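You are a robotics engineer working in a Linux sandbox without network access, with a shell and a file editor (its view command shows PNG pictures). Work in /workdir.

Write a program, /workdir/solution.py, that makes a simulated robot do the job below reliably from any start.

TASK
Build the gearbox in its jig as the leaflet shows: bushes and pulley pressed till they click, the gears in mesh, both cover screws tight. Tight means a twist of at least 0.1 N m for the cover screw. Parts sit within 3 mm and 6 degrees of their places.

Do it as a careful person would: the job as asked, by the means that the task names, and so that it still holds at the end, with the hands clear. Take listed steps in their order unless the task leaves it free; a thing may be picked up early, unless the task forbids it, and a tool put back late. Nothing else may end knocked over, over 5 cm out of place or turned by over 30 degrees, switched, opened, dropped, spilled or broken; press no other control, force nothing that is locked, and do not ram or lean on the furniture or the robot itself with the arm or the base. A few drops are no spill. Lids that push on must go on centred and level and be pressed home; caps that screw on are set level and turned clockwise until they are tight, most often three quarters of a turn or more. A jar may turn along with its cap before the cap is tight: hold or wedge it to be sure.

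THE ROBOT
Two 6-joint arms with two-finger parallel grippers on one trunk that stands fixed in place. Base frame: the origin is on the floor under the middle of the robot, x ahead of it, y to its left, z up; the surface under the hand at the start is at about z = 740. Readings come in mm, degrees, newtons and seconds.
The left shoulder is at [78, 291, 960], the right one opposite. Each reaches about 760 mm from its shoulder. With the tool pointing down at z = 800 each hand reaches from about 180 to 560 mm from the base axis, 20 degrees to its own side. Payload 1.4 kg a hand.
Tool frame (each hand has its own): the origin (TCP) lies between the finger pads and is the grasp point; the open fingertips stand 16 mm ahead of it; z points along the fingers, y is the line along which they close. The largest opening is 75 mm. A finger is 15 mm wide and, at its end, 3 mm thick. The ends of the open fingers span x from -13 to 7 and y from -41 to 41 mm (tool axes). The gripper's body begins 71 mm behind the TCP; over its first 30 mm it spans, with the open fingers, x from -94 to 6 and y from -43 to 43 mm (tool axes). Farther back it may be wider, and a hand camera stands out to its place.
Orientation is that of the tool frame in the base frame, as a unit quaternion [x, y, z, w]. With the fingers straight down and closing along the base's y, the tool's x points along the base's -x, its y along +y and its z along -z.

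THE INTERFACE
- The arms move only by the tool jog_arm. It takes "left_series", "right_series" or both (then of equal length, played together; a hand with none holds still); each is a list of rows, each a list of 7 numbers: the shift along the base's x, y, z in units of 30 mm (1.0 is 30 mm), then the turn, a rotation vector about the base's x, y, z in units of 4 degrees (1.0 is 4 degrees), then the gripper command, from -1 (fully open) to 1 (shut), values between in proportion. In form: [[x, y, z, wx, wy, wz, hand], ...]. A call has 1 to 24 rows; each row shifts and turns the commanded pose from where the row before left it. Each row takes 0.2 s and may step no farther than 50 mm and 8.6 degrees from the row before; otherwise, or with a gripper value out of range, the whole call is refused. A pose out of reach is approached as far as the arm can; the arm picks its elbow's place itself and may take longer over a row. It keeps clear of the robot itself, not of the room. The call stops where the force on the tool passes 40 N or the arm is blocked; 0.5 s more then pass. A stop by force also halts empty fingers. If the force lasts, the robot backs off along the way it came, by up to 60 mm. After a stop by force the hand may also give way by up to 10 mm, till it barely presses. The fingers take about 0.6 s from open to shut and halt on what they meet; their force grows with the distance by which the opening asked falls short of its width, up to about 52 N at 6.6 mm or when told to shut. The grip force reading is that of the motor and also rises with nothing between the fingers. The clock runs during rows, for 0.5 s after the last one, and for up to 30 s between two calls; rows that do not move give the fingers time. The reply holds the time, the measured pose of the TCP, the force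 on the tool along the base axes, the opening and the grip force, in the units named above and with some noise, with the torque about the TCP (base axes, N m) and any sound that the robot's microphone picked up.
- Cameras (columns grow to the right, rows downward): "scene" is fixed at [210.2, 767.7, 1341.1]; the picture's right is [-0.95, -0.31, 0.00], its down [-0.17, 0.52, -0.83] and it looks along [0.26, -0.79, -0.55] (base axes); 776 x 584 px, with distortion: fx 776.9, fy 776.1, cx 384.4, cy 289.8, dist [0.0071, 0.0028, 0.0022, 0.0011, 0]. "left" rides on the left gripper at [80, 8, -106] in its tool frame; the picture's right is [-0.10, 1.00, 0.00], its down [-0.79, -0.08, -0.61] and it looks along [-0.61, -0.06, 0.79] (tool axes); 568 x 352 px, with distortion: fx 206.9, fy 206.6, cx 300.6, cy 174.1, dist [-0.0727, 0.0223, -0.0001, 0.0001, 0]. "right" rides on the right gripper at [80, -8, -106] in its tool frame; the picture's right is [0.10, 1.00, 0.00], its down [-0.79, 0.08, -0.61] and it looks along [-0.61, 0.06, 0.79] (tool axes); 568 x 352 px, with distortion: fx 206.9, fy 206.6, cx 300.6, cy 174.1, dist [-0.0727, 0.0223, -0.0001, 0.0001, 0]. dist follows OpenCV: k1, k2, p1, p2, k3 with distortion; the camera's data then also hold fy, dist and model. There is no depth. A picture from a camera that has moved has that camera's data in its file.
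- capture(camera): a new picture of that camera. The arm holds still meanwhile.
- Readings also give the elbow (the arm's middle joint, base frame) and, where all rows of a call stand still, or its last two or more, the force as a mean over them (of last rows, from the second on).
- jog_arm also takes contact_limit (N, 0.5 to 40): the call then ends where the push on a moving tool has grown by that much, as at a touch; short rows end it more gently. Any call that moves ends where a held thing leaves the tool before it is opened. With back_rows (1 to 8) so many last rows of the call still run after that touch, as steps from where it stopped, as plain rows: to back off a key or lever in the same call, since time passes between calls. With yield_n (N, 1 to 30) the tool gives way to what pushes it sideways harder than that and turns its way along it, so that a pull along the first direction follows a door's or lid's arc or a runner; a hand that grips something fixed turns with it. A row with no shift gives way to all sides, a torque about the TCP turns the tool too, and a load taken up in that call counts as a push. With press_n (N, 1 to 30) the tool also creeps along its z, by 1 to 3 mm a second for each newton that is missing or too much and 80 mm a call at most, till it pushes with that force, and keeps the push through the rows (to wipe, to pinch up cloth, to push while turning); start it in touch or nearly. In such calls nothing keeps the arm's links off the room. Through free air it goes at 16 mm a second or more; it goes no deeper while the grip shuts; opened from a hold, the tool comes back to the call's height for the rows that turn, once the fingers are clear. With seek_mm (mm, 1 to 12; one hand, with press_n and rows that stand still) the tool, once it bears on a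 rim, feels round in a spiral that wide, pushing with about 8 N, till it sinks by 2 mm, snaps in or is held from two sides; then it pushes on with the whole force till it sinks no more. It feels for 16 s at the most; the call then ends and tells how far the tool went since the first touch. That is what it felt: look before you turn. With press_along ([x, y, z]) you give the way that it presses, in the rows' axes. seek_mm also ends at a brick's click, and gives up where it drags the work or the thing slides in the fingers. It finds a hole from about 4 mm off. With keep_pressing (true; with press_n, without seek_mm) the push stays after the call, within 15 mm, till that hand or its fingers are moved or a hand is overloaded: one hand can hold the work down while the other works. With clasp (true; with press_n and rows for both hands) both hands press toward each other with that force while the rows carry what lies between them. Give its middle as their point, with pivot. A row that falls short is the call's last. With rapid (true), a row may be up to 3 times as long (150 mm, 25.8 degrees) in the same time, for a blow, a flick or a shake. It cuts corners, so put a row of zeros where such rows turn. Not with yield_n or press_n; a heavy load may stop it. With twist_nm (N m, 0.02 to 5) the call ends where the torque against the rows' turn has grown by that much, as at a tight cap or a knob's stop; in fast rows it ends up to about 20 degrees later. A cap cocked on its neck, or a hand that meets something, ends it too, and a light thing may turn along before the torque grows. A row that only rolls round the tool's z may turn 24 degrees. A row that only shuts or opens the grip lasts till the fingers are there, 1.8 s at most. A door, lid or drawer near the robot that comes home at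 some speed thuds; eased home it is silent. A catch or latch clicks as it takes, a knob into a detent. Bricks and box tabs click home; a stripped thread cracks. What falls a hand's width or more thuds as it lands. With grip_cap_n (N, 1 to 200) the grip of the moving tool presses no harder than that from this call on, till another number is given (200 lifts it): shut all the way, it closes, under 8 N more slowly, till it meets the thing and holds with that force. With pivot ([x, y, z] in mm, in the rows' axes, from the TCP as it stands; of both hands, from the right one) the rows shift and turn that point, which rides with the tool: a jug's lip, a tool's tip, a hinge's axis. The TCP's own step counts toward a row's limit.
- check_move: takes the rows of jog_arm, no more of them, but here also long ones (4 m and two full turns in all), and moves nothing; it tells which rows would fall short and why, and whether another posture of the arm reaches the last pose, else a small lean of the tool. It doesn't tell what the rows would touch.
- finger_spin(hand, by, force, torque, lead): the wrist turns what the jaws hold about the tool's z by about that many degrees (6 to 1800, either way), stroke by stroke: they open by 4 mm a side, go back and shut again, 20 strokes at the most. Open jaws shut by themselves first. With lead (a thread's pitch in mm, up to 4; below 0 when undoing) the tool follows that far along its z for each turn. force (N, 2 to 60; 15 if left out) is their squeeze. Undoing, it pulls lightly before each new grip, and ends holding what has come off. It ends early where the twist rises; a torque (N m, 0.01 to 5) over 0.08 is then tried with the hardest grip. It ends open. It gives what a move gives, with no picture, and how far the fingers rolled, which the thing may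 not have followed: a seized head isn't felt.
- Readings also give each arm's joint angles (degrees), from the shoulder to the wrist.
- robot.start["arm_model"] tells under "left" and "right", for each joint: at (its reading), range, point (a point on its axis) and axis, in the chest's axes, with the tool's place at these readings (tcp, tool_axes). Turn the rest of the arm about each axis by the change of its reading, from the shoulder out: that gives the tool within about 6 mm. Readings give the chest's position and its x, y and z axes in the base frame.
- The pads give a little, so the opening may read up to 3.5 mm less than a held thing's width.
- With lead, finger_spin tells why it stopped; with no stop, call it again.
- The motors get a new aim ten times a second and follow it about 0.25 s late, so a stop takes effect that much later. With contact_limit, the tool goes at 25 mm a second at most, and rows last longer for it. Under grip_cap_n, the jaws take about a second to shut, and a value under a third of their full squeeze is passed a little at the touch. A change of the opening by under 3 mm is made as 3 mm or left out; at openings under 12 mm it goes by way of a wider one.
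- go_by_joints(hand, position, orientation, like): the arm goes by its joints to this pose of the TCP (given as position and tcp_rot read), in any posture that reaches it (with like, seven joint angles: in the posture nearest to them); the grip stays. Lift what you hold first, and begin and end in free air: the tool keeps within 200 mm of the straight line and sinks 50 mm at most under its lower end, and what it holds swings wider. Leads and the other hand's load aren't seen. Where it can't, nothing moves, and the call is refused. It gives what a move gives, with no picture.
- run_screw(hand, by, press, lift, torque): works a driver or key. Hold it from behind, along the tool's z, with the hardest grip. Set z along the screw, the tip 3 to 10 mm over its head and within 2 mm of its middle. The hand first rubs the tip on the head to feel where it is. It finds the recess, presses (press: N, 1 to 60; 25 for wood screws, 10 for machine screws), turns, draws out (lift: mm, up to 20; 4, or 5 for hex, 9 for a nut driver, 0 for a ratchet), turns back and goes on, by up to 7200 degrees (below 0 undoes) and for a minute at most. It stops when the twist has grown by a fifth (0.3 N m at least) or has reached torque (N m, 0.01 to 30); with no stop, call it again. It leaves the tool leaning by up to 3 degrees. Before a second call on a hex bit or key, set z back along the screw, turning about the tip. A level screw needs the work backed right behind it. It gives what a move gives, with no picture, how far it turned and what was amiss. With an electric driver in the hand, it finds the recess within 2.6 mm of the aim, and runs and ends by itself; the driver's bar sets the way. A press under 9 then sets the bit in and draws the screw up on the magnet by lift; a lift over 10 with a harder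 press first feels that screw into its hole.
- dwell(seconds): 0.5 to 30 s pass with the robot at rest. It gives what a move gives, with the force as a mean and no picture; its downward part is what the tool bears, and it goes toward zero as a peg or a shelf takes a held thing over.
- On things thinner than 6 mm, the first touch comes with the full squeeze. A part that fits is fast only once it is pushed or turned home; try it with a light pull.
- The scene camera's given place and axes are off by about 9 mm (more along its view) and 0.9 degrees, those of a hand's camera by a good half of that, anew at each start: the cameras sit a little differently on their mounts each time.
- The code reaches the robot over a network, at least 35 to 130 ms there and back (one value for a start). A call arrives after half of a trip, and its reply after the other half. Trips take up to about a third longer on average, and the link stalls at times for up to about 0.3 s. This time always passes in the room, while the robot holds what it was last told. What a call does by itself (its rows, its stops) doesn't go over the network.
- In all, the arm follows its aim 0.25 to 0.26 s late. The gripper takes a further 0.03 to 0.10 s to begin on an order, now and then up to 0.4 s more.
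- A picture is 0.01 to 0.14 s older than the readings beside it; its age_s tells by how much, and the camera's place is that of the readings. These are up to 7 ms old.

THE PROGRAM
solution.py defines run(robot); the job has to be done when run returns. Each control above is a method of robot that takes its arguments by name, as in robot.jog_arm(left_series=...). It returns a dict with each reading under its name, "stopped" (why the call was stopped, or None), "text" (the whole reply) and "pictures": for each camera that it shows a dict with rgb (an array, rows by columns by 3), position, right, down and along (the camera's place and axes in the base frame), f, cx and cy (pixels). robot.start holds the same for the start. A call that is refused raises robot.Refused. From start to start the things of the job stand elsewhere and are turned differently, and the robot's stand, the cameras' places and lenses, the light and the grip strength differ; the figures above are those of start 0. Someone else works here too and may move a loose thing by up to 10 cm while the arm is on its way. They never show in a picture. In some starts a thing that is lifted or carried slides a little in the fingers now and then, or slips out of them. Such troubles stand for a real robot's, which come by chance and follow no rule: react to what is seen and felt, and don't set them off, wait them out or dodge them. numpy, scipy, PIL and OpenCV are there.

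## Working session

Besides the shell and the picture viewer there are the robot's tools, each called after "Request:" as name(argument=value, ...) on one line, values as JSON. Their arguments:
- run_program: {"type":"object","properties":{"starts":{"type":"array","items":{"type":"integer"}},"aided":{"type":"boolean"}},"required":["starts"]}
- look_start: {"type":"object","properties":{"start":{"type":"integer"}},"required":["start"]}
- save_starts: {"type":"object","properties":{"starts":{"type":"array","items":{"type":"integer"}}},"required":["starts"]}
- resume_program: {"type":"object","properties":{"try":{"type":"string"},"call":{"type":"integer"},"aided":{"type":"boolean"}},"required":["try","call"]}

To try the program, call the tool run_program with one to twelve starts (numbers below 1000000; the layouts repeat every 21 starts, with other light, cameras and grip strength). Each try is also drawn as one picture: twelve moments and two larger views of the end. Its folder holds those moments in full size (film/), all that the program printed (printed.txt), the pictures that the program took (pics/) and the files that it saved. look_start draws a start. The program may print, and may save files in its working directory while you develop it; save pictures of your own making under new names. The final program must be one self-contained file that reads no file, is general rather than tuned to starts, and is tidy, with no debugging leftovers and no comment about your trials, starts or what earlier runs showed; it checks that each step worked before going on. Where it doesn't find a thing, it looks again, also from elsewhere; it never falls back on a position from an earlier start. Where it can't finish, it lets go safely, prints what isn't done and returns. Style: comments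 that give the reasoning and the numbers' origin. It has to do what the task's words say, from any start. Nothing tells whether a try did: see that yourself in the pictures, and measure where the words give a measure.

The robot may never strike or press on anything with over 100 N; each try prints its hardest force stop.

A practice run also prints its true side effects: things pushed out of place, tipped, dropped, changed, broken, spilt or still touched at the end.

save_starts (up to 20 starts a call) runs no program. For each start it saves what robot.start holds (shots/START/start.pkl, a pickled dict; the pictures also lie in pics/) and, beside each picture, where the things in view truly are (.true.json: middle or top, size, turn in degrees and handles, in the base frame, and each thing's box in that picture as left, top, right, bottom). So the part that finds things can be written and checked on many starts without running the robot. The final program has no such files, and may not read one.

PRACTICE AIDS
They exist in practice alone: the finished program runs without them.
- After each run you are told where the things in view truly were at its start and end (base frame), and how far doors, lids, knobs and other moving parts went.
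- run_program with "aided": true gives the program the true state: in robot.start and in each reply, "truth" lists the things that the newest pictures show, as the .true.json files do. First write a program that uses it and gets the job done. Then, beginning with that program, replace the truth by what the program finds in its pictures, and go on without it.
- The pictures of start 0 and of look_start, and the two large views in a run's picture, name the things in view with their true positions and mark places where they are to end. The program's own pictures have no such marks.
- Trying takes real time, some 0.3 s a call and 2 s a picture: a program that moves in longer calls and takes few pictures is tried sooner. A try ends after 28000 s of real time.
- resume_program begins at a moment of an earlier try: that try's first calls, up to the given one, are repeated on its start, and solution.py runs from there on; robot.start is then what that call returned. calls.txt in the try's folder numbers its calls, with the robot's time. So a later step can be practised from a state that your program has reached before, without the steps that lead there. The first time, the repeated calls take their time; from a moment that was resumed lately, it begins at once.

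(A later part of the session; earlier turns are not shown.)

```bash
cd /workdir; ls; wc -l src/*.py
```

```text
__pycache__
aid.py
ba.py
cal1.py
cal2.py
cal3.py
cal_0.pkl
cal_1.pkl
cal_19.pkl
cal_5.pkl
cmpcol.py
collect.py
crop.py
data0.py
data1.py
data2.py
data3.py
data4.py
dev.py
devlib.py
ex1.py
ex10.py
ex11.py
ex12.py
ex13.py
ex2.py
ex3.py
ex4.py
ex5.py
ex6.py
ex7.py
ex8.py
ex9.py
fake.py
fing.py
fingers.pkl
fit_finger.py
fitbox.py
kin0.py
labels.pkl
lag.py
m0.py
m1.py
m2.py
m3.py
m4.py
mont.py
old_colours.py
pics
pl1.py
pl2.py
plot.py
poses0.pkl
poses1.pkl
runs
samples.pkl
shots
show.py
solution.py
src
start0
startviews.pkl
t.py
t_find.py
v
views.py
   90 src/a_base.py
   58 src/b_kin.py
  131 src/c_shapes.py
   45 src/d_colours.py
  292 src/e_vision.py
  130 src/f_world.py
  231 src/g_arm.py
  182 src/h_cell.py
  170 src/i_plan.py
  144 src/i_survey.py
  115 src/j_hands.py
 1588 total
```

```bash
cd /workdir; cat src/a_base.py src/b_kin.py src/c_shapes.py
```

```text
import functools
import itertools

import cv2
import numpy as np
from scipy.spatial import ConvexHull
from scipy.spatial.transform import Rotation

# Lengths are mm, angles degrees, forces N. A pose is a 4 x 4 matrix.
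TABLE = 740.0                       # height of the bench top, from the robot's description
UP = np.array([0.0, 0.0, 1.0])
SIDES = ("left", "right")
OTHER = {"left": "right", "right": "left"}


class Failed(Exception):
    """A step did not work; the message says what was seen or felt."""


# ---------------------------------------------------------------- poses

def pose(at=(0, 0, 0), rot=None):
    T = np.eye(4)
    T[:3, 3] = at
    if rot is not None:
        T[:3, :3] = rot
    return T


def turn(vector):
    """Rotation matrix of a rotation vector in degrees."""
    return cv2.Rodrigues(np.radians(np.asarray(vector, float)))[0]


def turn_of(R):
    """Rotation vector in degrees of a rotation matrix."""
    return Rotation.from_matrix(R[:3, :3]).as_rotvec(degrees=True)


def upright(x, y, z, yaw=0.0):
    return pose((x, y, z), turn((0, 0, yaw)))


def inverse(T):
    return pose(-T[:3, :3].T @ T[:3, 3], T[:3, :3].T)


def apply(T, points):
    return np.asarray(points, float) @ T[:3, :3].T + T[:3, 3]


def shifted(T, by):
    return pose(T[:3, 3] + by, T[:3, :3])


def nudged(T, step):
    """T after a shift step[:3] and a turn step[3:] about its own origin, both in base axes."""
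    return pose(T[:3, 3] + step[:3], turn(step[3:]) @ T[:3, :3])


def step_between(A, B):
    """The step with which nudged() takes A to B."""
    return np.r_[B[:3, 3] - A[:3, 3], turn_of(B[:3, :3] @ A[:3, :3].T)]


def norm(v):
    return np.sqrt(np.sum(np.square(v), axis=-1))


def unit(v):
    return v / np.maximum(norm(v), 1e-9)[..., None]


def heading(v):
    return np.degrees(np.arctan2(v[1], v[0]))


def wrap(angle, period=360.0):
    return (angle + period / 2) % period - period / 2


def lean(T):
    """Angle between a pose's z axis and the vertical."""
    return np.degrees(np.arccos(np.clip(T[2, 2], -1, 1)))


def tool_axes(yaw, pitch):
    """Fingers down and closing level. They point `pitch` degrees outward, away from the
    hand camera, in the compass direction `yaw`."""
    return turn((0, 0, yaw)) @ turn((0, 180 - pitch, 0))
from a_base import *
# ---------------------------------------------------------------- kinematics

# Link lengths and limits as robot.start["arm_model"] gives them. Joint angles are counted so that
# both arms share one formula: swing, shoulder, elbow, wrist pitch, wrist side tilt, roll.
BASES = {"left": np.array([60.1, 300.0, 960.0]), "right": np.array([60.1, -300.0, 960.0])}
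SHOULDER_OUT, UPPER_ARM, WRIST_LINK = 20.0, 264.0, 74.0
FOREARM, FOREARM_BEND = np.hypot(245.0, 60.0), np.arctan2(60.0, 245.0)
WRIST_IN_TOOL = np.array([-44.0, 0.0, -166.3])
LOWEST = np.array([-148.0, -88.0, 2.0, -88.0, -88.0, -118.0])
HIGHEST = np.array([148.0, 118.0, 175.0, 88.0, 88.0, 118.0])


def forward(side, joints):
    """The tool's pose, and a point on and the direction of each joint's axis."""
    swing, shoulder, elbow, pitch, tilt, roll = joints
    plane = turn((0, 0, swing))
    out, across = plane[:, 0], plane[:, 1]
    points = [BASES[side], BASES[side] + SHOULDER_OUT * out]
    for length, from_up in ((UPPER_ARM, np.radians(shoulder)),
                            (FOREARM, np.radians(shoulder + elbow) - FOREARM_BEND),
                            (WRIST_LINK, np.radians(shoulder + elbow + pitch))):
        points.append(points[-1] + length * (np.sin(from_up) * out + np.cos(from_up) * UP))
    wrist = plane @ turn((0, shoulder + elbow + pitch - 180, 0))
    R = wrist @ turn((tilt, 0, 0)) @ turn((0, 0, roll)) @ np.diag([-1.0, 1.0, -1.0])
    axes = [UP, across, across, across, wrist[:, 0], -R[:, 2]]
    return pose(points[-1] - R @ WRIST_IN_TOOL, R), np.array(points + points[-1:]), np.array(axes)


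def joints_for(side, T):
    """Joint angles for one or many tool poses, and how many degrees they have to spare.

    The last two axes meet in the arm's plane, so the solution is closed. A pose beyond the
    stretched arm gets a negative spare, as does one beyond a joint's stop."""
    R = T[..., :3, :3]
    wrist = T[..., :3, 3] + R @ WRIST_IN_TOOL - BASES[side]
    swing = np.arctan2(wrist[..., 1], wrist[..., 0])
    out, across = np.stack([np.cos(swing), np.sin(swing), 0 * swing], -1), np.stack([-np.sin(swing), np.cos(swing), 0 * swing], -1)
    z = R[..., 2]
    tilt = np.arcsin(np.clip(np.sum(z * across, -1), -1, 1))
    from_up = np.arctan2(np.sum(z * out, -1), z[..., 2]) % (2 * np.pi)
    roll = np.arctan2(-np.sum(R[..., 0] * across, -1), np.sum(R[..., 1] * across, -1))
    a = norm(wrist[..., :2]) - SHOULDER_OUT - WRIST_LINK * np.sin(from_up)
    b = wrist[..., 2] - WRIST_LINK * np.cos(from_up)
    cosine = (a * a + b * b - UPPER_ARM ** 2 - FOREARM ** 2) / (2 * UPPER_ARM * FOREARM)
    bend = np.arccos(np.clip(cosine, -1, 1))
    shoulder = np.arctan2(a, b) - np.arctan2(FOREARM * np.sin(bend), UPPER_ARM + FOREARM * np.cos(bend))
    elbow = bend + FOREARM_BEND
    joints = np.degrees(np.stack([swing, shoulder, elbow, from_up - shoulder - elbow, tilt, roll], -1))
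    spare = np.minimum(joints - LOWEST, HIGHEST - joints).min(-1)
    # Near full stretch a degree of bend is worth little reach, so count 1.5 mm of reach as a degree.
    return joints, np.minimum(spare, (UPPER_ARM + FOREARM - np.hypot(a, b)) / 1.5)


def spare_at(joints):
    """Degrees to spare at these joint angles; the elbow counts from the stretched arm."""
    span = np.sqrt(UPPER_ARM ** 2 + FOREARM ** 2 + 2 * UPPER_ARM * FOREARM * np.cos(np.radians(joints[2]) - FOREARM_BEND))
    return min(np.minimum(joints - LOWEST, HIGHEST - joints).min(), (UPPER_ARM + FOREARM - span) / 1.5)
from a_base import *
# ---------------------------------------------------------------- shapes

(GREEN, WHITE, BROWN, BLACK, BRASS, RED, BLUE, CREAM, STEEL, GLASS, UNKNOWN) = range(11)


class Block:
    """A convex solid of one material: the hull of some corners, its edges rounded by `bevel`."""

    def __init__(self, corners, material, bevel=0.0, outlined=True):
        corners = np.asarray(corners, float)
        hull = ConvexHull(corners)
        self.material, self.bevel, self.corners = material, bevel, corners[hull.vertices]
        self.planes = np.unique(hull.equations.round(4), axis=0)
        self.middle = (corners.min(0) + corners.max(0)) / 2
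        self.reach = norm(corners - self.middle).max()
        self.edges = []
        for face, near in enumerate(hull.neighbors if outlined else ()):
            for other in near[near > face]:
                n1, n2 = hull.equations[[face, other], :3]
                if n1 @ n2 < 0.999:
                    a, b = corners[np.intersect1d(hull.simplices[face], hull.simplices[other])]
                    self.edges.append((a, b, n1, n2))

    def outline(self, eye, spacing):
        """Points and tangents along the edges that part the solid from what is behind it."""
        for a, b, n1, n2 in self.edges:
            if (n1 @ (eye - a)) * (n2 @ (eye - a)) >= 0:
                continue
            length = norm(b - a)
            count = max(1, int(length / spacing((a + b) / 2)))
            margin = min(0.3, (1.0 + self.bevel) / length)
            share = margin + (1 - 2 * margin) * (np.arange(count) + 0.5) / count
            points = a + share[:, None] * (b - a)
            along = (b - a) / length
            # The outline of a rounded edge runs round the centre line of the rounding.
            out = unit(np.cross(along, points - eye))
            out *= np.sign(out @ (n1 + n2))[:, None]
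            points = points + self.bevel * (out - (n1 + n2) / (1 + n1 @ n2))
            yield points, np.tile(along, (count, 1))


class Round(Block):
    """A cylinder or cone about the z axis through `at`."""

    def __init__(self, z0, z1, r0, material, r1=None, at=(0, 0), bevel=0.0):
        self.ends = ((z0, r0), (z1, r0 if r1 is None else r1))
        self.at = np.array([*at, 0.0])
        rim = circle(np.arange(16) * np.pi / 8)
        super().__init__(np.vstack([self.at + r * 1.01 * rim + z * UP for z, r in self.ends]),
                         material, bevel, outlined=False)

    def outline(self, eye, spacing):
        (z0, r0), (z1, r1) = self.ends
        eye, b = eye - self.at, self.bevel
        slope = (r1 - r0) / (z1 - z0)
        # The side faces the eye between two tangent lines, `half` either way of its bearing.
        bearing = np.arctan2(eye[1], eye[0])
        half = np.arccos(np.clip((r0 + slope * (eye[2] - z0)) / max(norm(eye[:2]), 1e-6), -1, 1))
        step = spacing(self.middle)
        if 0 < half < np.pi:
            count = max(2, int((z1 - z0) / step))
            z = z0 + b + (z1 - z0 - 2 * b) * (np.arange(count) + 0.5) / count
            for radial in circle(bearing + np.array([-half, half])):
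                points = (r0 + slope * (z - z0))[:, None] * radial + z[:, None] * UP
                yield points + self.at, np.tile(unit(UP + slope * radial), (count, 1))
        for z, r, outward in ((z0, r0, -1), (z1, r1, 1)):
            count = max(12, int(2 * np.pi * r / step))
            angles = np.arange(count) * 2 * np.pi / count
            side_seen = np.abs(wrap(angles - bearing, 2 * np.pi)) < half
            angles = angles[side_seen != (outward * (eye[2] - z) > 0)]
            radial, along = circle(angles), circle(angles + np.pi / 2)
            points = (r - b) * radial + (z - outward * b) * UP
            out = unit(np.cross(along, points - eye))
            out *= np.sign(np.sum(out * (radial + outward * UP), axis=1))[:, None]
            yield points + b * out + self.at, along


def circle(angles):
    return np.stack([np.cos(angles), np.sin(angles), np.zeros_like(angles)], axis=-1)


def box(xs, ys, zs, material, bevel=0.0):
    return Block(list(itertools.product(xs, ys, zs)), material, bevel)


class Thing:
    """Solids that move together. `bores` lists round holes as (x, y, z of the mouth, radius)."""

    def __init__(self, name, solids, T=None, bores=()):
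        self.name, self.solids, self.T, self.bores = name, solids, T, bores
        corners = np.vstack([s.corners for s in solids])
        self.low, self.high = corners.min(0), corners.max(0)
        self.middle = (self.low + self.high) / 2
        self.reach = norm(corners - self.middle).max()

    @property
    def at(self):
        return self.T[:3, 3]


def near_ray(origin, rays, middle, reach):
    """Which unit rays pass through a ball."""
    gap = middle - origin
    along = rays @ gap
    return (gap @ gap - along ** 2 < reach ** 2) & (along > -reach)


def cast(origin, rays, things):
    """For unit rays from one point: the distance, material and number of the first thing hit."""
    depth = np.full(len(rays), 1e6)
    material = np.full(len(rays), UNKNOWN)
    owner = np.full(len(rays), -1)
    for number, thing in enumerate(things):
        close = np.flatnonzero(near_ray(origin, rays, apply(thing.T, thing.middle), thing.reach))
        if not len(close):
            continue
        eye, local = apply(inverse(thing.T), origin), rays[close] @ thing.T[:3, :3]
        for solid in thing.solids:
            some = np.flatnonzero(near_ray(eye, local, solid.middle, solid.reach))
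            if not len(some):
                continue
            rate = local[some] @ solid.planes[:, :3].T
            rate[np.abs(rate) < 1e-9] = 1e-9
            crossing = -(solid.planes[:, :3] @ eye + solid.planes[:, 3]) / rate
            enter = np.where(rate < 0, crossing, -1e9).max(1)
            leave = np.where(rate > 0, crossing, 1e9).min(1)
            hit = (enter < leave) & (enter > 0) & (enter < depth[close[some]])
            index = close[some[hit]]
            depth[index], material[index], owner[index] = enter[hit], solid.material, number
    return depth, material, owner
```

```bash
cd /workdir; cat src/d_colours.py src/e_vision.py
```

```text
from c_shapes import *
# ---------------------------------------------------------------- colours

# A shade is log(red / green), log(blue / green) and the log of the brightness, each less that of the
# bench in the same picture, which takes out light and colour cast. For each material: the middles and
# spreads of its shades, measured in pictures. Metal mirrors what is near it, and the cover shows what is under it.
SHADES = {
    GREEN: [((0, 0, 0), (0.045, 0.035, 0.2))],
    WHITE: [((0.4, 0.14, 0.66), (0.04, 0.035, 0.16)), ((0.35, 0.12, 0.1), (0.04, 0.04, 0.28))],
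    BROWN: [((0.78, -0.15, -0.35), (0.08, 0.08, 0.3))],
    BLACK: [((0.37, 0.21, -0.43), (0.05, 0.04, 0.27)), ((0.3, 0.09, -1.06), (0.12, 0.09, 0.3))],
    BRASS: [((0.3, -0.52, -0.45), (0.11, 0.1, 0.21)), ((0.46, -0.26, 0.29), (0.06, 0.11, 0.28)), ((0.53, -1, -1.12), (0.12, 0.24, 0.3))],
    RED: [((1.6, 0.16, -0.3), (0.28, 0.07, 0.25)), ((1.91, 0.09, -1.16), (0.34, 0.11, 0.29))],
    BLUE: [((-0.07, 0.66, 0.09), (0.08, 0.08, 0.2)), ((-0.26, 0.73, -0.58), (0.13, 0.1, 0.26))],
    CREAM: [((0.43, 0.04, 0.66), (0.04, 0.03, 0.2)), ((0.42, -0.05, -0.11), (0.05, 0.06, 0.28))],
    STEEL: [((0.38, 0.12, 0.45), (0.04, 0.04, 0.27)), ((0.29, 0.04, -0.11), (0.07, 0.04, 0.2)), ((0.59, -0.03, -0.3), (0.09, 0.05, 0.13))],
    GLASS: [((0.21, 0.18, 0.21), (0.04, 0.03, 0.13)), ((0.11, 0.13, 0.01), (0.035, 0.03, 0.12)), ((0.32, 0.25, 0.1), (0.04, 0.03, 0.2))],
}


def bench_shade(shades):
    """The commonest of a picture's clearly green shades; the walls are a much paler green."""
    some = cv2.blur(shades, (3, 3))[::3, ::3].reshape(-1, 3)
    usual = np.array([-0.38, -0.23, 4.4])
    some = np.vstack([some[(np.abs(some - usual) < (0.19, 0.17, 1.5)).all(1)], usual])
    middle = np.median(some[some[:, 0] <= np.percentile(some[:, 0], 30)], axis=0)
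    for _ in range(4):
        middle = np.median(np.vstack([some[(np.abs(some - middle) < (0.06, 0.05, 0.5)).all(1)], middle]), axis=0)
    return middle.astype(np.float32)


def classify(rgb):
    """A picture's colours evened out for finding edges, and how well (0 to 1) each material suits each pixel."""
    logs = np.log(rgb + np.float32(8))                                      # the offset calms the grain in the dark
    shades = np.dstack([logs[..., 0] - logs[..., 1], logs[..., 2] - logs[..., 1], logs.mean(2)])
    bench = bench_shade(shades)
    planes = cv2.split(shades - bench)
    likely = np.zeros((UNKNOWN + 1, *rgb.shape[:2]), np.float32)
    for material, clusters in SHADES.items():
        for middle, spread in clusters:
            far = sum(((plane - m) / s) ** 2 for plane, m, s in zip(planes, middle, spread))
            likely[material] = np.maximum(likely[material], 1 / (1 + far / 10))
    likely = (likely / likely.max(0)) ** 3
    colour = np.sqrt(rgb / np.exp(bench[2]), dtype=np.float32)
    return 2 * colour - colour.mean(2, keepdims=True), np.moveaxis(likely, 0, 2)
from c_shapes import *
from d_colours import *
# ---------------------------------------------------------------- pictures and model fitting

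class View:
    """One picture with the pose T of its camera (x right, y down, z along the view)."""

    def __init__(self, picture, side=None):
        self.side, self.rgb = side, picture["rgb"]
        self.height, self.width = self.rgb.shape[:2]
        self.focal = np.array([picture["f"], picture.get("fy", picture["f"])])
        self.centre = np.array([picture["cx"], picture["cy"]])
        self.dist = np.array(picture.get("dist", np.zeros(5)), float)
        axes = np.array([picture["right"], picture["down"], picture["along"]]).T
        self.given = pose(picture["position"], Rotation.from_matrix(axes).as_matrix())
        self.T, self.hands = self.given.copy(), []
        self.colour, self.likely = classify(self.rgb)
        light = (self.rgb / np.float32(255)) ** 2.2
        self.light = 2 * light - light.mean(2, keepdims=True)               # with hue counting double

    @property
    def eye(self):
        return self.T[:3, 3]

    def project(self, points):
        """Pixels of base-frame points; those behind or far beside the lens land far outside."""
        local = (np.atleast_2d(points) - self.eye) @ self.T[:3, :3]
        depth = np.maximum(local[:, 2], 0.4 * norm(local[:, :2]) + 1e-6)
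        x, y = local[:, 0] / depth, local[:, 1] / depth
        k1, k2, p1, p2, k3 = self.dist
        rr = x * x + y * y
        gain = 1 + rr * (k1 + rr * (k2 + rr * k3))
        bent = np.stack([x * gain + 2 * p1 * x * y + p2 * (rr + 2 * x * x),
                         y * gain + 2 * p2 * x * y + p1 * (rr + 2 * y * y)], axis=1)
        return bent * self.focal + self.centre

    def rays(self, pixels):
        flat = (np.atleast_2d(pixels) - self.centre) / self.focal
        flat = cv2.undistortPointsIter(flat[:, None], np.eye(3), self.dist, None, None,
                                       (cv2.TERM_CRITERIA_COUNT, 12, 0))[:, 0]
        return unit(np.c_[flat, np.ones(len(flat))]) @ self.T[:3, :3].T

    def open_to(self, things):
        """A mask of the pixels that none of the things covers."""
        pixels = np.dstack(np.meshgrid(np.arange(1.5, self.width, 4), np.arange(1.5, self.height, 4)))
        free = cast(self.eye, self.rays(pixels.reshape(-1, 2)), things)[2].reshape(pixels.shape[:2]) < 0
        return cv2.erode(cv2.resize(free.astype(np.uint8), None, fx=4, fy=4, interpolation=cv2.INTER_NEAREST), np.ones((7, 7)))

    def cover_up(self, mask, thing):
        """Take a small thing out of such a mask."""
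        for solid in thing.solids:
            pixels = self.project(apply(thing.T, solid.corners))
            if self.shows(pixels).any():
                outline = cv2.convexHull(np.rint(pixels).astype(np.int32))
                cv2.fillConvexPoly(mask, outline, 0)
                cv2.polylines(mask, [outline], True, 0, 5)

    def shows(self, pixels, margin=0):
        return ((pixels >= margin) & (pixels <= np.array([self.width, self.height]) - 1 - margin)).all(-1)

    def slopes(self, points):
        """Pixels per mm that each point moves along the base axes: n x 2 x 3."""
        here = self.project(points)
        return np.stack([(self.project(points + 0.01 * axis) - here) / 0.01 for axis in np.eye(3)], axis=2)


def sample(image, pixels):
    pixels = pixels.astype(np.float32)
    return cv2.remap(image, pixels[..., 0], pixels[..., 1], cv2.INTER_CUBIC, borderMode=cv2.BORDER_REPLICATE)


class Edges:
    """The outline points of some things that a view should show, given all the things there are."""

    def __init__(self, view, things, scene, spacing=2.5):
        self.view = view
        points, tangents, owners, bevels = [np.zeros((0, 3))], [np.zeros((0, 3))], [np.zeros(0, int)], [np.zeros(0)]
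        for thing in things:
            eye = apply(inverse(thing.T), view.eye)
            for solid in thing.solids:
                for p, t in solid.outline(eye, lambda at: spacing * norm(at - eye) / view.focal[0]):
                    points.append(apply(thing.T, p))
                    tangents.append(t @ thing.T[:3, :3].T)
                    owners.append(np.full(len(p), scene.index(thing)))
                    bevels.append(np.full(len(p), solid.bevel))
        points, tangents, owners = np.vstack(points), np.vstack(tangents), np.concatenate(owners)
        pixels = view.project(points)
        keep = view.shows(pixels, 4)
        self.points, self.pixels, self.owners = points[keep], pixels[keep], owners[keep]
        along = unit(view.project(self.points + 0.1 * tangents[keep]) - self.pixels)
        self.normals = along[:, ::-1] * [1, -1]
        self.sides = np.zeros((len(self.points), 2), int)
        if not len(self.points):
            return
        # Probe 1.5 pixels to either side: an edge counts where two materials meet, one of them
        # this thing's, and nothing else stands in front.
        distance = norm(self.points - view.eye)
        wide = 1.5 + 0.5 * np.concatenate(bevels)[keep] * view.focal[0] / distance
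        probes = self.pixels + np.array([-wide, wide])[..., None] * self.normals
        depth, material, owner = (a.reshape(2, -1) for a in cast(view.eye, view.rays(probes.reshape(-1, 2)), scene))
        mine = owner == self.owners
        slack = 3 + 0.04 * distance
        hidden = ((depth < distance - np.where(mine, 2.5 * slack, slack)).any(0))
        self.sides = material.T
        self.keep(mine.any(0) & ~hidden & (material[0] != material[1]))

    def keep(self, which):
        for name in ("points", "pixels", "normals", "sides", "owners"):
            setattr(self, name, getattr(self, name)[which])

    def __len__(self):
        return len(self.points)

    def agreement(self, pixels):
        """How well (0 to 1) the two materials flank each edge, were it at these pixels (... x n x 2)."""
        view, product = self.view, 1.0
        for column, sign in enumerate((-1, 1)):
            u, v = np.moveaxis(np.rint(pixels + sign * 1.8 * self.normals).astype(int), -1, 0)
            u, v = u.clip(0, view.width - 1), v.clip(0, view.height - 1)
            own = view.likely[v, u, self.sides[:, column]]
            rival = view.likely[v, u, self.sides[:, 1 - column]]
            product = product * np.where(self.sides[:, column] == UNKNOWN, 1 - rival, own * (1 - 0.7 * rival))
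        return np.sqrt(product)

    def measure(self, reach):
        """Search `reach` pixels across each edge. Gives the pixels found and their weights."""
        steps = np.arange(-reach - 2, reach + 2.01, 0.5)
        line = self.pixels + steps[:, None, None] * self.normals
        colour = sample(self.view.colour, line)
        change = norm(colour[2:] - colour[:-2])
        contrast = norm(colour[4:] - colour[:-4])[2:-2]
        fits = self.agreement(line[4:-4])
        score = fits * change[3:-3] / (change[3:-3] + 0.15) * np.exp(-0.3 * (steps[4:-4, None] / reach) ** 2)
        n, best = np.arange(len(self)), score.argmax(0)
        # A lens blurs the light itself, so the edge lies where that, not the picture's value, changes
        # fastest from the one side's colour to the other's.
        light = sample(self.view.light, line)
        # Round steel fades into the bench that it mirrors, so there only the hue marks the edge.
        mirroring = (np.sort(self.sides, axis=1) == (GREEN, STEEL)).all(1)
        light[:, mirroring] /= np.maximum(light[:, mirroring].sum(2, keepdims=True), 1e-3)
        direction = unit(light[best + 7, n] - light[best + 1, n])
        near = np.clip(best + 4 + np.arange(-4, 5)[:, None], 1, len(steps) - 2)
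        rate = np.sum((light[near + 1, n] - light[near - 1, n]) * direction, axis=2)
        top = rate[1:-1].argmax(0) + 1
        before, peak, after = rate[top - 1, n], rate[top, n], rate[top + 1, n]
        fine = np.clip(0.5 * (before - after) / np.minimum(before - 2 * peak + after, -1e-6), -1, 1)
        offset = steps[best + 4] + 0.5 * (top - 4 + fine)
        weight = fits[best, n] * np.clip(contrast[best, n] / 0.25, 0, 1)
        return self.pixels + offset[:, None] * self.normals, np.where(weight > 0.15, weight, 0.0)


EDGE_NOISE = 0.5        # pixels; neighbouring edge points err together, so more than one point's scatter


def edge_rows(edges, found, points, about):
    """Misses in pixels of edge points now at `points`, and their change with a nudge about `about`."""
    miss = np.sum((found - edges.view.project(points)) * edges.normals, axis=1)
    slope = np.einsum("ni,nij->nj", edges.normals, edges.view.slopes(points))
    return miss, np.c_[slope, np.radians(np.cross(points - about, slope))]


def robust(miss, weight, reach):
    return weight / (1 + (miss / (0.25 + 0.17 * reach)) ** 2) ** 2 / EDGE_NOISE ** 2


def searches(start):
    """Search widths in pixels, narrowing from `start`."""
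    return [r for r in (20, 12, 7, 4) if r < 1.4 * start] + [2.5, 1.5]


def swing_view(view, landmarks, scene, spread):
    """Turn a view's camera, by up to `spread` degrees each way, to where the landmarks match best."""
    edges = Edges(view, landmarks, scene, 5)
    if len(edges) < 10:
        return
    rows = np.radians(np.cross((edges.points - view.eye)[:, None], view.slopes(edges.points)))
    steps = np.linspace(-spread, spread, 2 * int(np.ceil(spread / 0.7)) + 1)
    turns = np.array(list(itertools.product(steps, repeat=3)))
    turns = turns[norm(turns) <= 1.1 * spread]
    scores = [edges.agreement(edges.pixels - np.einsum("nij,kj->kni", rows, some)).sum(1) for some in np.array_split(turns, 8)]
    view.T = nudged(view.T, np.r_[0, 0, 0, turns[np.concatenate(scores).argmax()]])


def fit_view(view, landmarks, scene, prior, spread, start=4, nearest=-np.inf):
    """Move a view's camera till the landmarks' outlines match. The camera is expected at `prior`
    with the covariance `spread`; scene() lists all things that may hide the landmarks.

    Gives what the picture alone says (a stiffness and a pull at the pose found) and how many
    of how many edge points match."""
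    stiffness = np.linalg.inv(spread)
    seen, matched, expected = np.zeros((6, 6)), 0, 0
    for reach in searches(start):
        edges = Edges(view, landmarks, scene(), 2.5 if reach < 4 else 4)
        edges.keep(edges.points[:, 2] > nearest)
        if len(edges) < 6:
            break
        found, weight = edges.measure(reach)
        for _ in range(4):
            miss, rows = edge_rows(edges, found, edges.points, view.eye)
            w = robust(miss, weight, reach)
            seen = (rows.T * w) @ rows
            view.T = nudged(view.T, np.linalg.solve(seen + stiffness, stiffness @ step_between(view.T, prior) - (rows.T * w) @ miss))
        matched, expected = int(np.sum((np.abs(miss) < 1) & (weight > 0))), len(edges)
    return seen, stiffness @ step_between(prior, view.T), matched, expected


def seek_thing(thing, sightings, radius, yaws=(0,)):
    """Slide a thing over the level, by up to `radius` mm, and turn it by one of `yaws`, to where its
    outline is best flanked by the right colours."""
    steps = np.linspace(-radius, radius, 2 * int(np.ceil(radius / 0.8)) + 1)
    shifts = np.array([(x, y, 0) for x in steps for y in steps if np.hypot(x, y) <= 1.05 * radius])
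    start, middle, best = thing.T, apply(thing.T, thing.middle), -1
    for yaw in yaws:
        thing.T = upright(*middle, yaw) @ shifted(start, -middle)
        score = -1e-3 * norm(shifts)
        for view, scene in sightings:
            edges = Edges(view, [thing], scene, 1.5 if thing.reach < 40 else 5)
            if len(edges) > 3:
                score += edges.agreement(edges.pixels + np.einsum("nij,kj->kni", view.slopes(edges.points), shifts)).sum(1)
        if score.max() > best:
            best, found = score.max(), shifted(thing.T, shifts[score.argmax()])
    thing.T = found


def fit_thing(thing, sightings, spread, start=4):
    """Move a thing till its outline matches in all sightings, each a view and the things it shows.

    spread is the covariance of a nudge from the pose it has now. Gives the new covariance and
    the share of the outline that matches."""
    prior, stiffness = thing.T.copy(), np.linalg.inv(spread)
    normal, matched, expected = stiffness, 0, 0
    for reach in searches(start):
        measured = []
        for view, scene in sightings:
            edges = Edges(view, [thing], scene, 1.5 if thing.reach < 40 else 2.5)
            if len(edges) > 3:
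                measured.append((edges, apply(inverse(thing.T), edges.points), *edges.measure(reach)))
        for _ in range(4):
            normal, wish, matched, expected = stiffness, stiffness @ step_between(thing.T, prior), 0, 0
            for edges, local, found, weight in measured:
                miss, rows = edge_rows(edges, found, apply(thing.T, local), thing.at)
                w = robust(miss, weight, reach) * (0.6 if thing.reach < 40 else 1)
                normal, wish = normal + (rows.T * w) @ rows, wish + (rows.T * w) @ miss
                matched, expected = matched + np.sum((np.abs(miss) < 1) & (weight > 0)), expected + len(edges)
            thing.T = nudged(thing.T, np.linalg.solve(normal, wish))
    return np.linalg.inv(normal), matched / max(expected, 8)


def spread_of(R=np.eye(3), shift=(0, 0, 0), turns=(0, 0, 0), lever=(0, 0, 0)):
    """Covariance of a nudge whose standard deviations are given along the axes R. The turns are
    about a point from which `lever` leads to the pose's origin."""
    axes = np.kron(np.eye(2), R[:3, :3])
    axes[:3, 3:] = np.radians(np.cross(R[:3, :3].T, lever)).T
    return axes @ np.diag(np.maximum(np.r_[shift, turns], 0.01) ** 2) @ axes.T


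class Chart:
    """A level grid on which several views are laid. Only what truly stands at the grid's height shows at
    the same place in all of them."""

    STEP = 1.5

    def __init__(self, low, high):
        self.low = np.asarray(low, float)
        self.points = np.dstack(np.meshgrid(*(np.arange(a, b, self.STEP) for a, b in zip(low, high)), indexing="ij"))

    def shares(self, masks, height, materials):
        """How much each point looks like one of the materials. `masks` maps each view to its usable pixels."""
        points = np.c_[self.points.reshape(-1, 2), np.full(self.points[..., 0].size, TABLE + height)]
        total, weights = 0.0, 0.02
        for view, mask in masks.items():
            pixels = view.project(points).reshape(self.points.shape).astype(np.float32)
            # A view counts by its pixels per square mm there.
            weight = view.focal[0] ** 2 * (view.eye[2] - TABLE) / norm(points - view.eye).reshape(pixels.shape[:2]) ** 3
            weight = weight * cv2.remap(mask, pixels, None, cv2.INTER_NEAREST)
            total = total + weight * cv2.remap(view.likely[..., materials].max(2), pixels, None, cv2.INTER_LINEAR)
            weights = weights + weight
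        return total / weights

    def patches(self, shares, thinnest):
        """The points of each connected patch that is at least `thinnest` mm wide, largest first."""
        brush = cv2.getStructuringElement(cv2.MORPH_ELLIPSE, (2 * int(thinnest / self.STEP / 2) + 1,) * 2)
        count, labels = cv2.connectedComponents(cv2.morphologyEx((shares > 0.5).astype(np.uint8), cv2.MORPH_OPEN, brush))
        return sorted((self.points[labels == n] for n in range(1, count)), key=len, reverse=True)

    def plate(self, view):
        """Where a view shows the jig's white plate with green all round it."""
        masks = {view: np.ones(view.rgb.shape[:2], np.uint8)}
        summed = lambda shares, x, y: cv2.boxFilter(shares, -1, (int(y / self.STEP), int(x / self.STEP)), normalize=False)
        plate, green = self.shares(masks, 10, [WHITE, BROWN]), self.shares(masks, 0, [GREEN])
        score = summed(plate - green, 96, 190) * (summed(green, 140, 234) - summed(green, 110, 204))
        return self.points.reshape(-1, 2)[score.argmax()]
```

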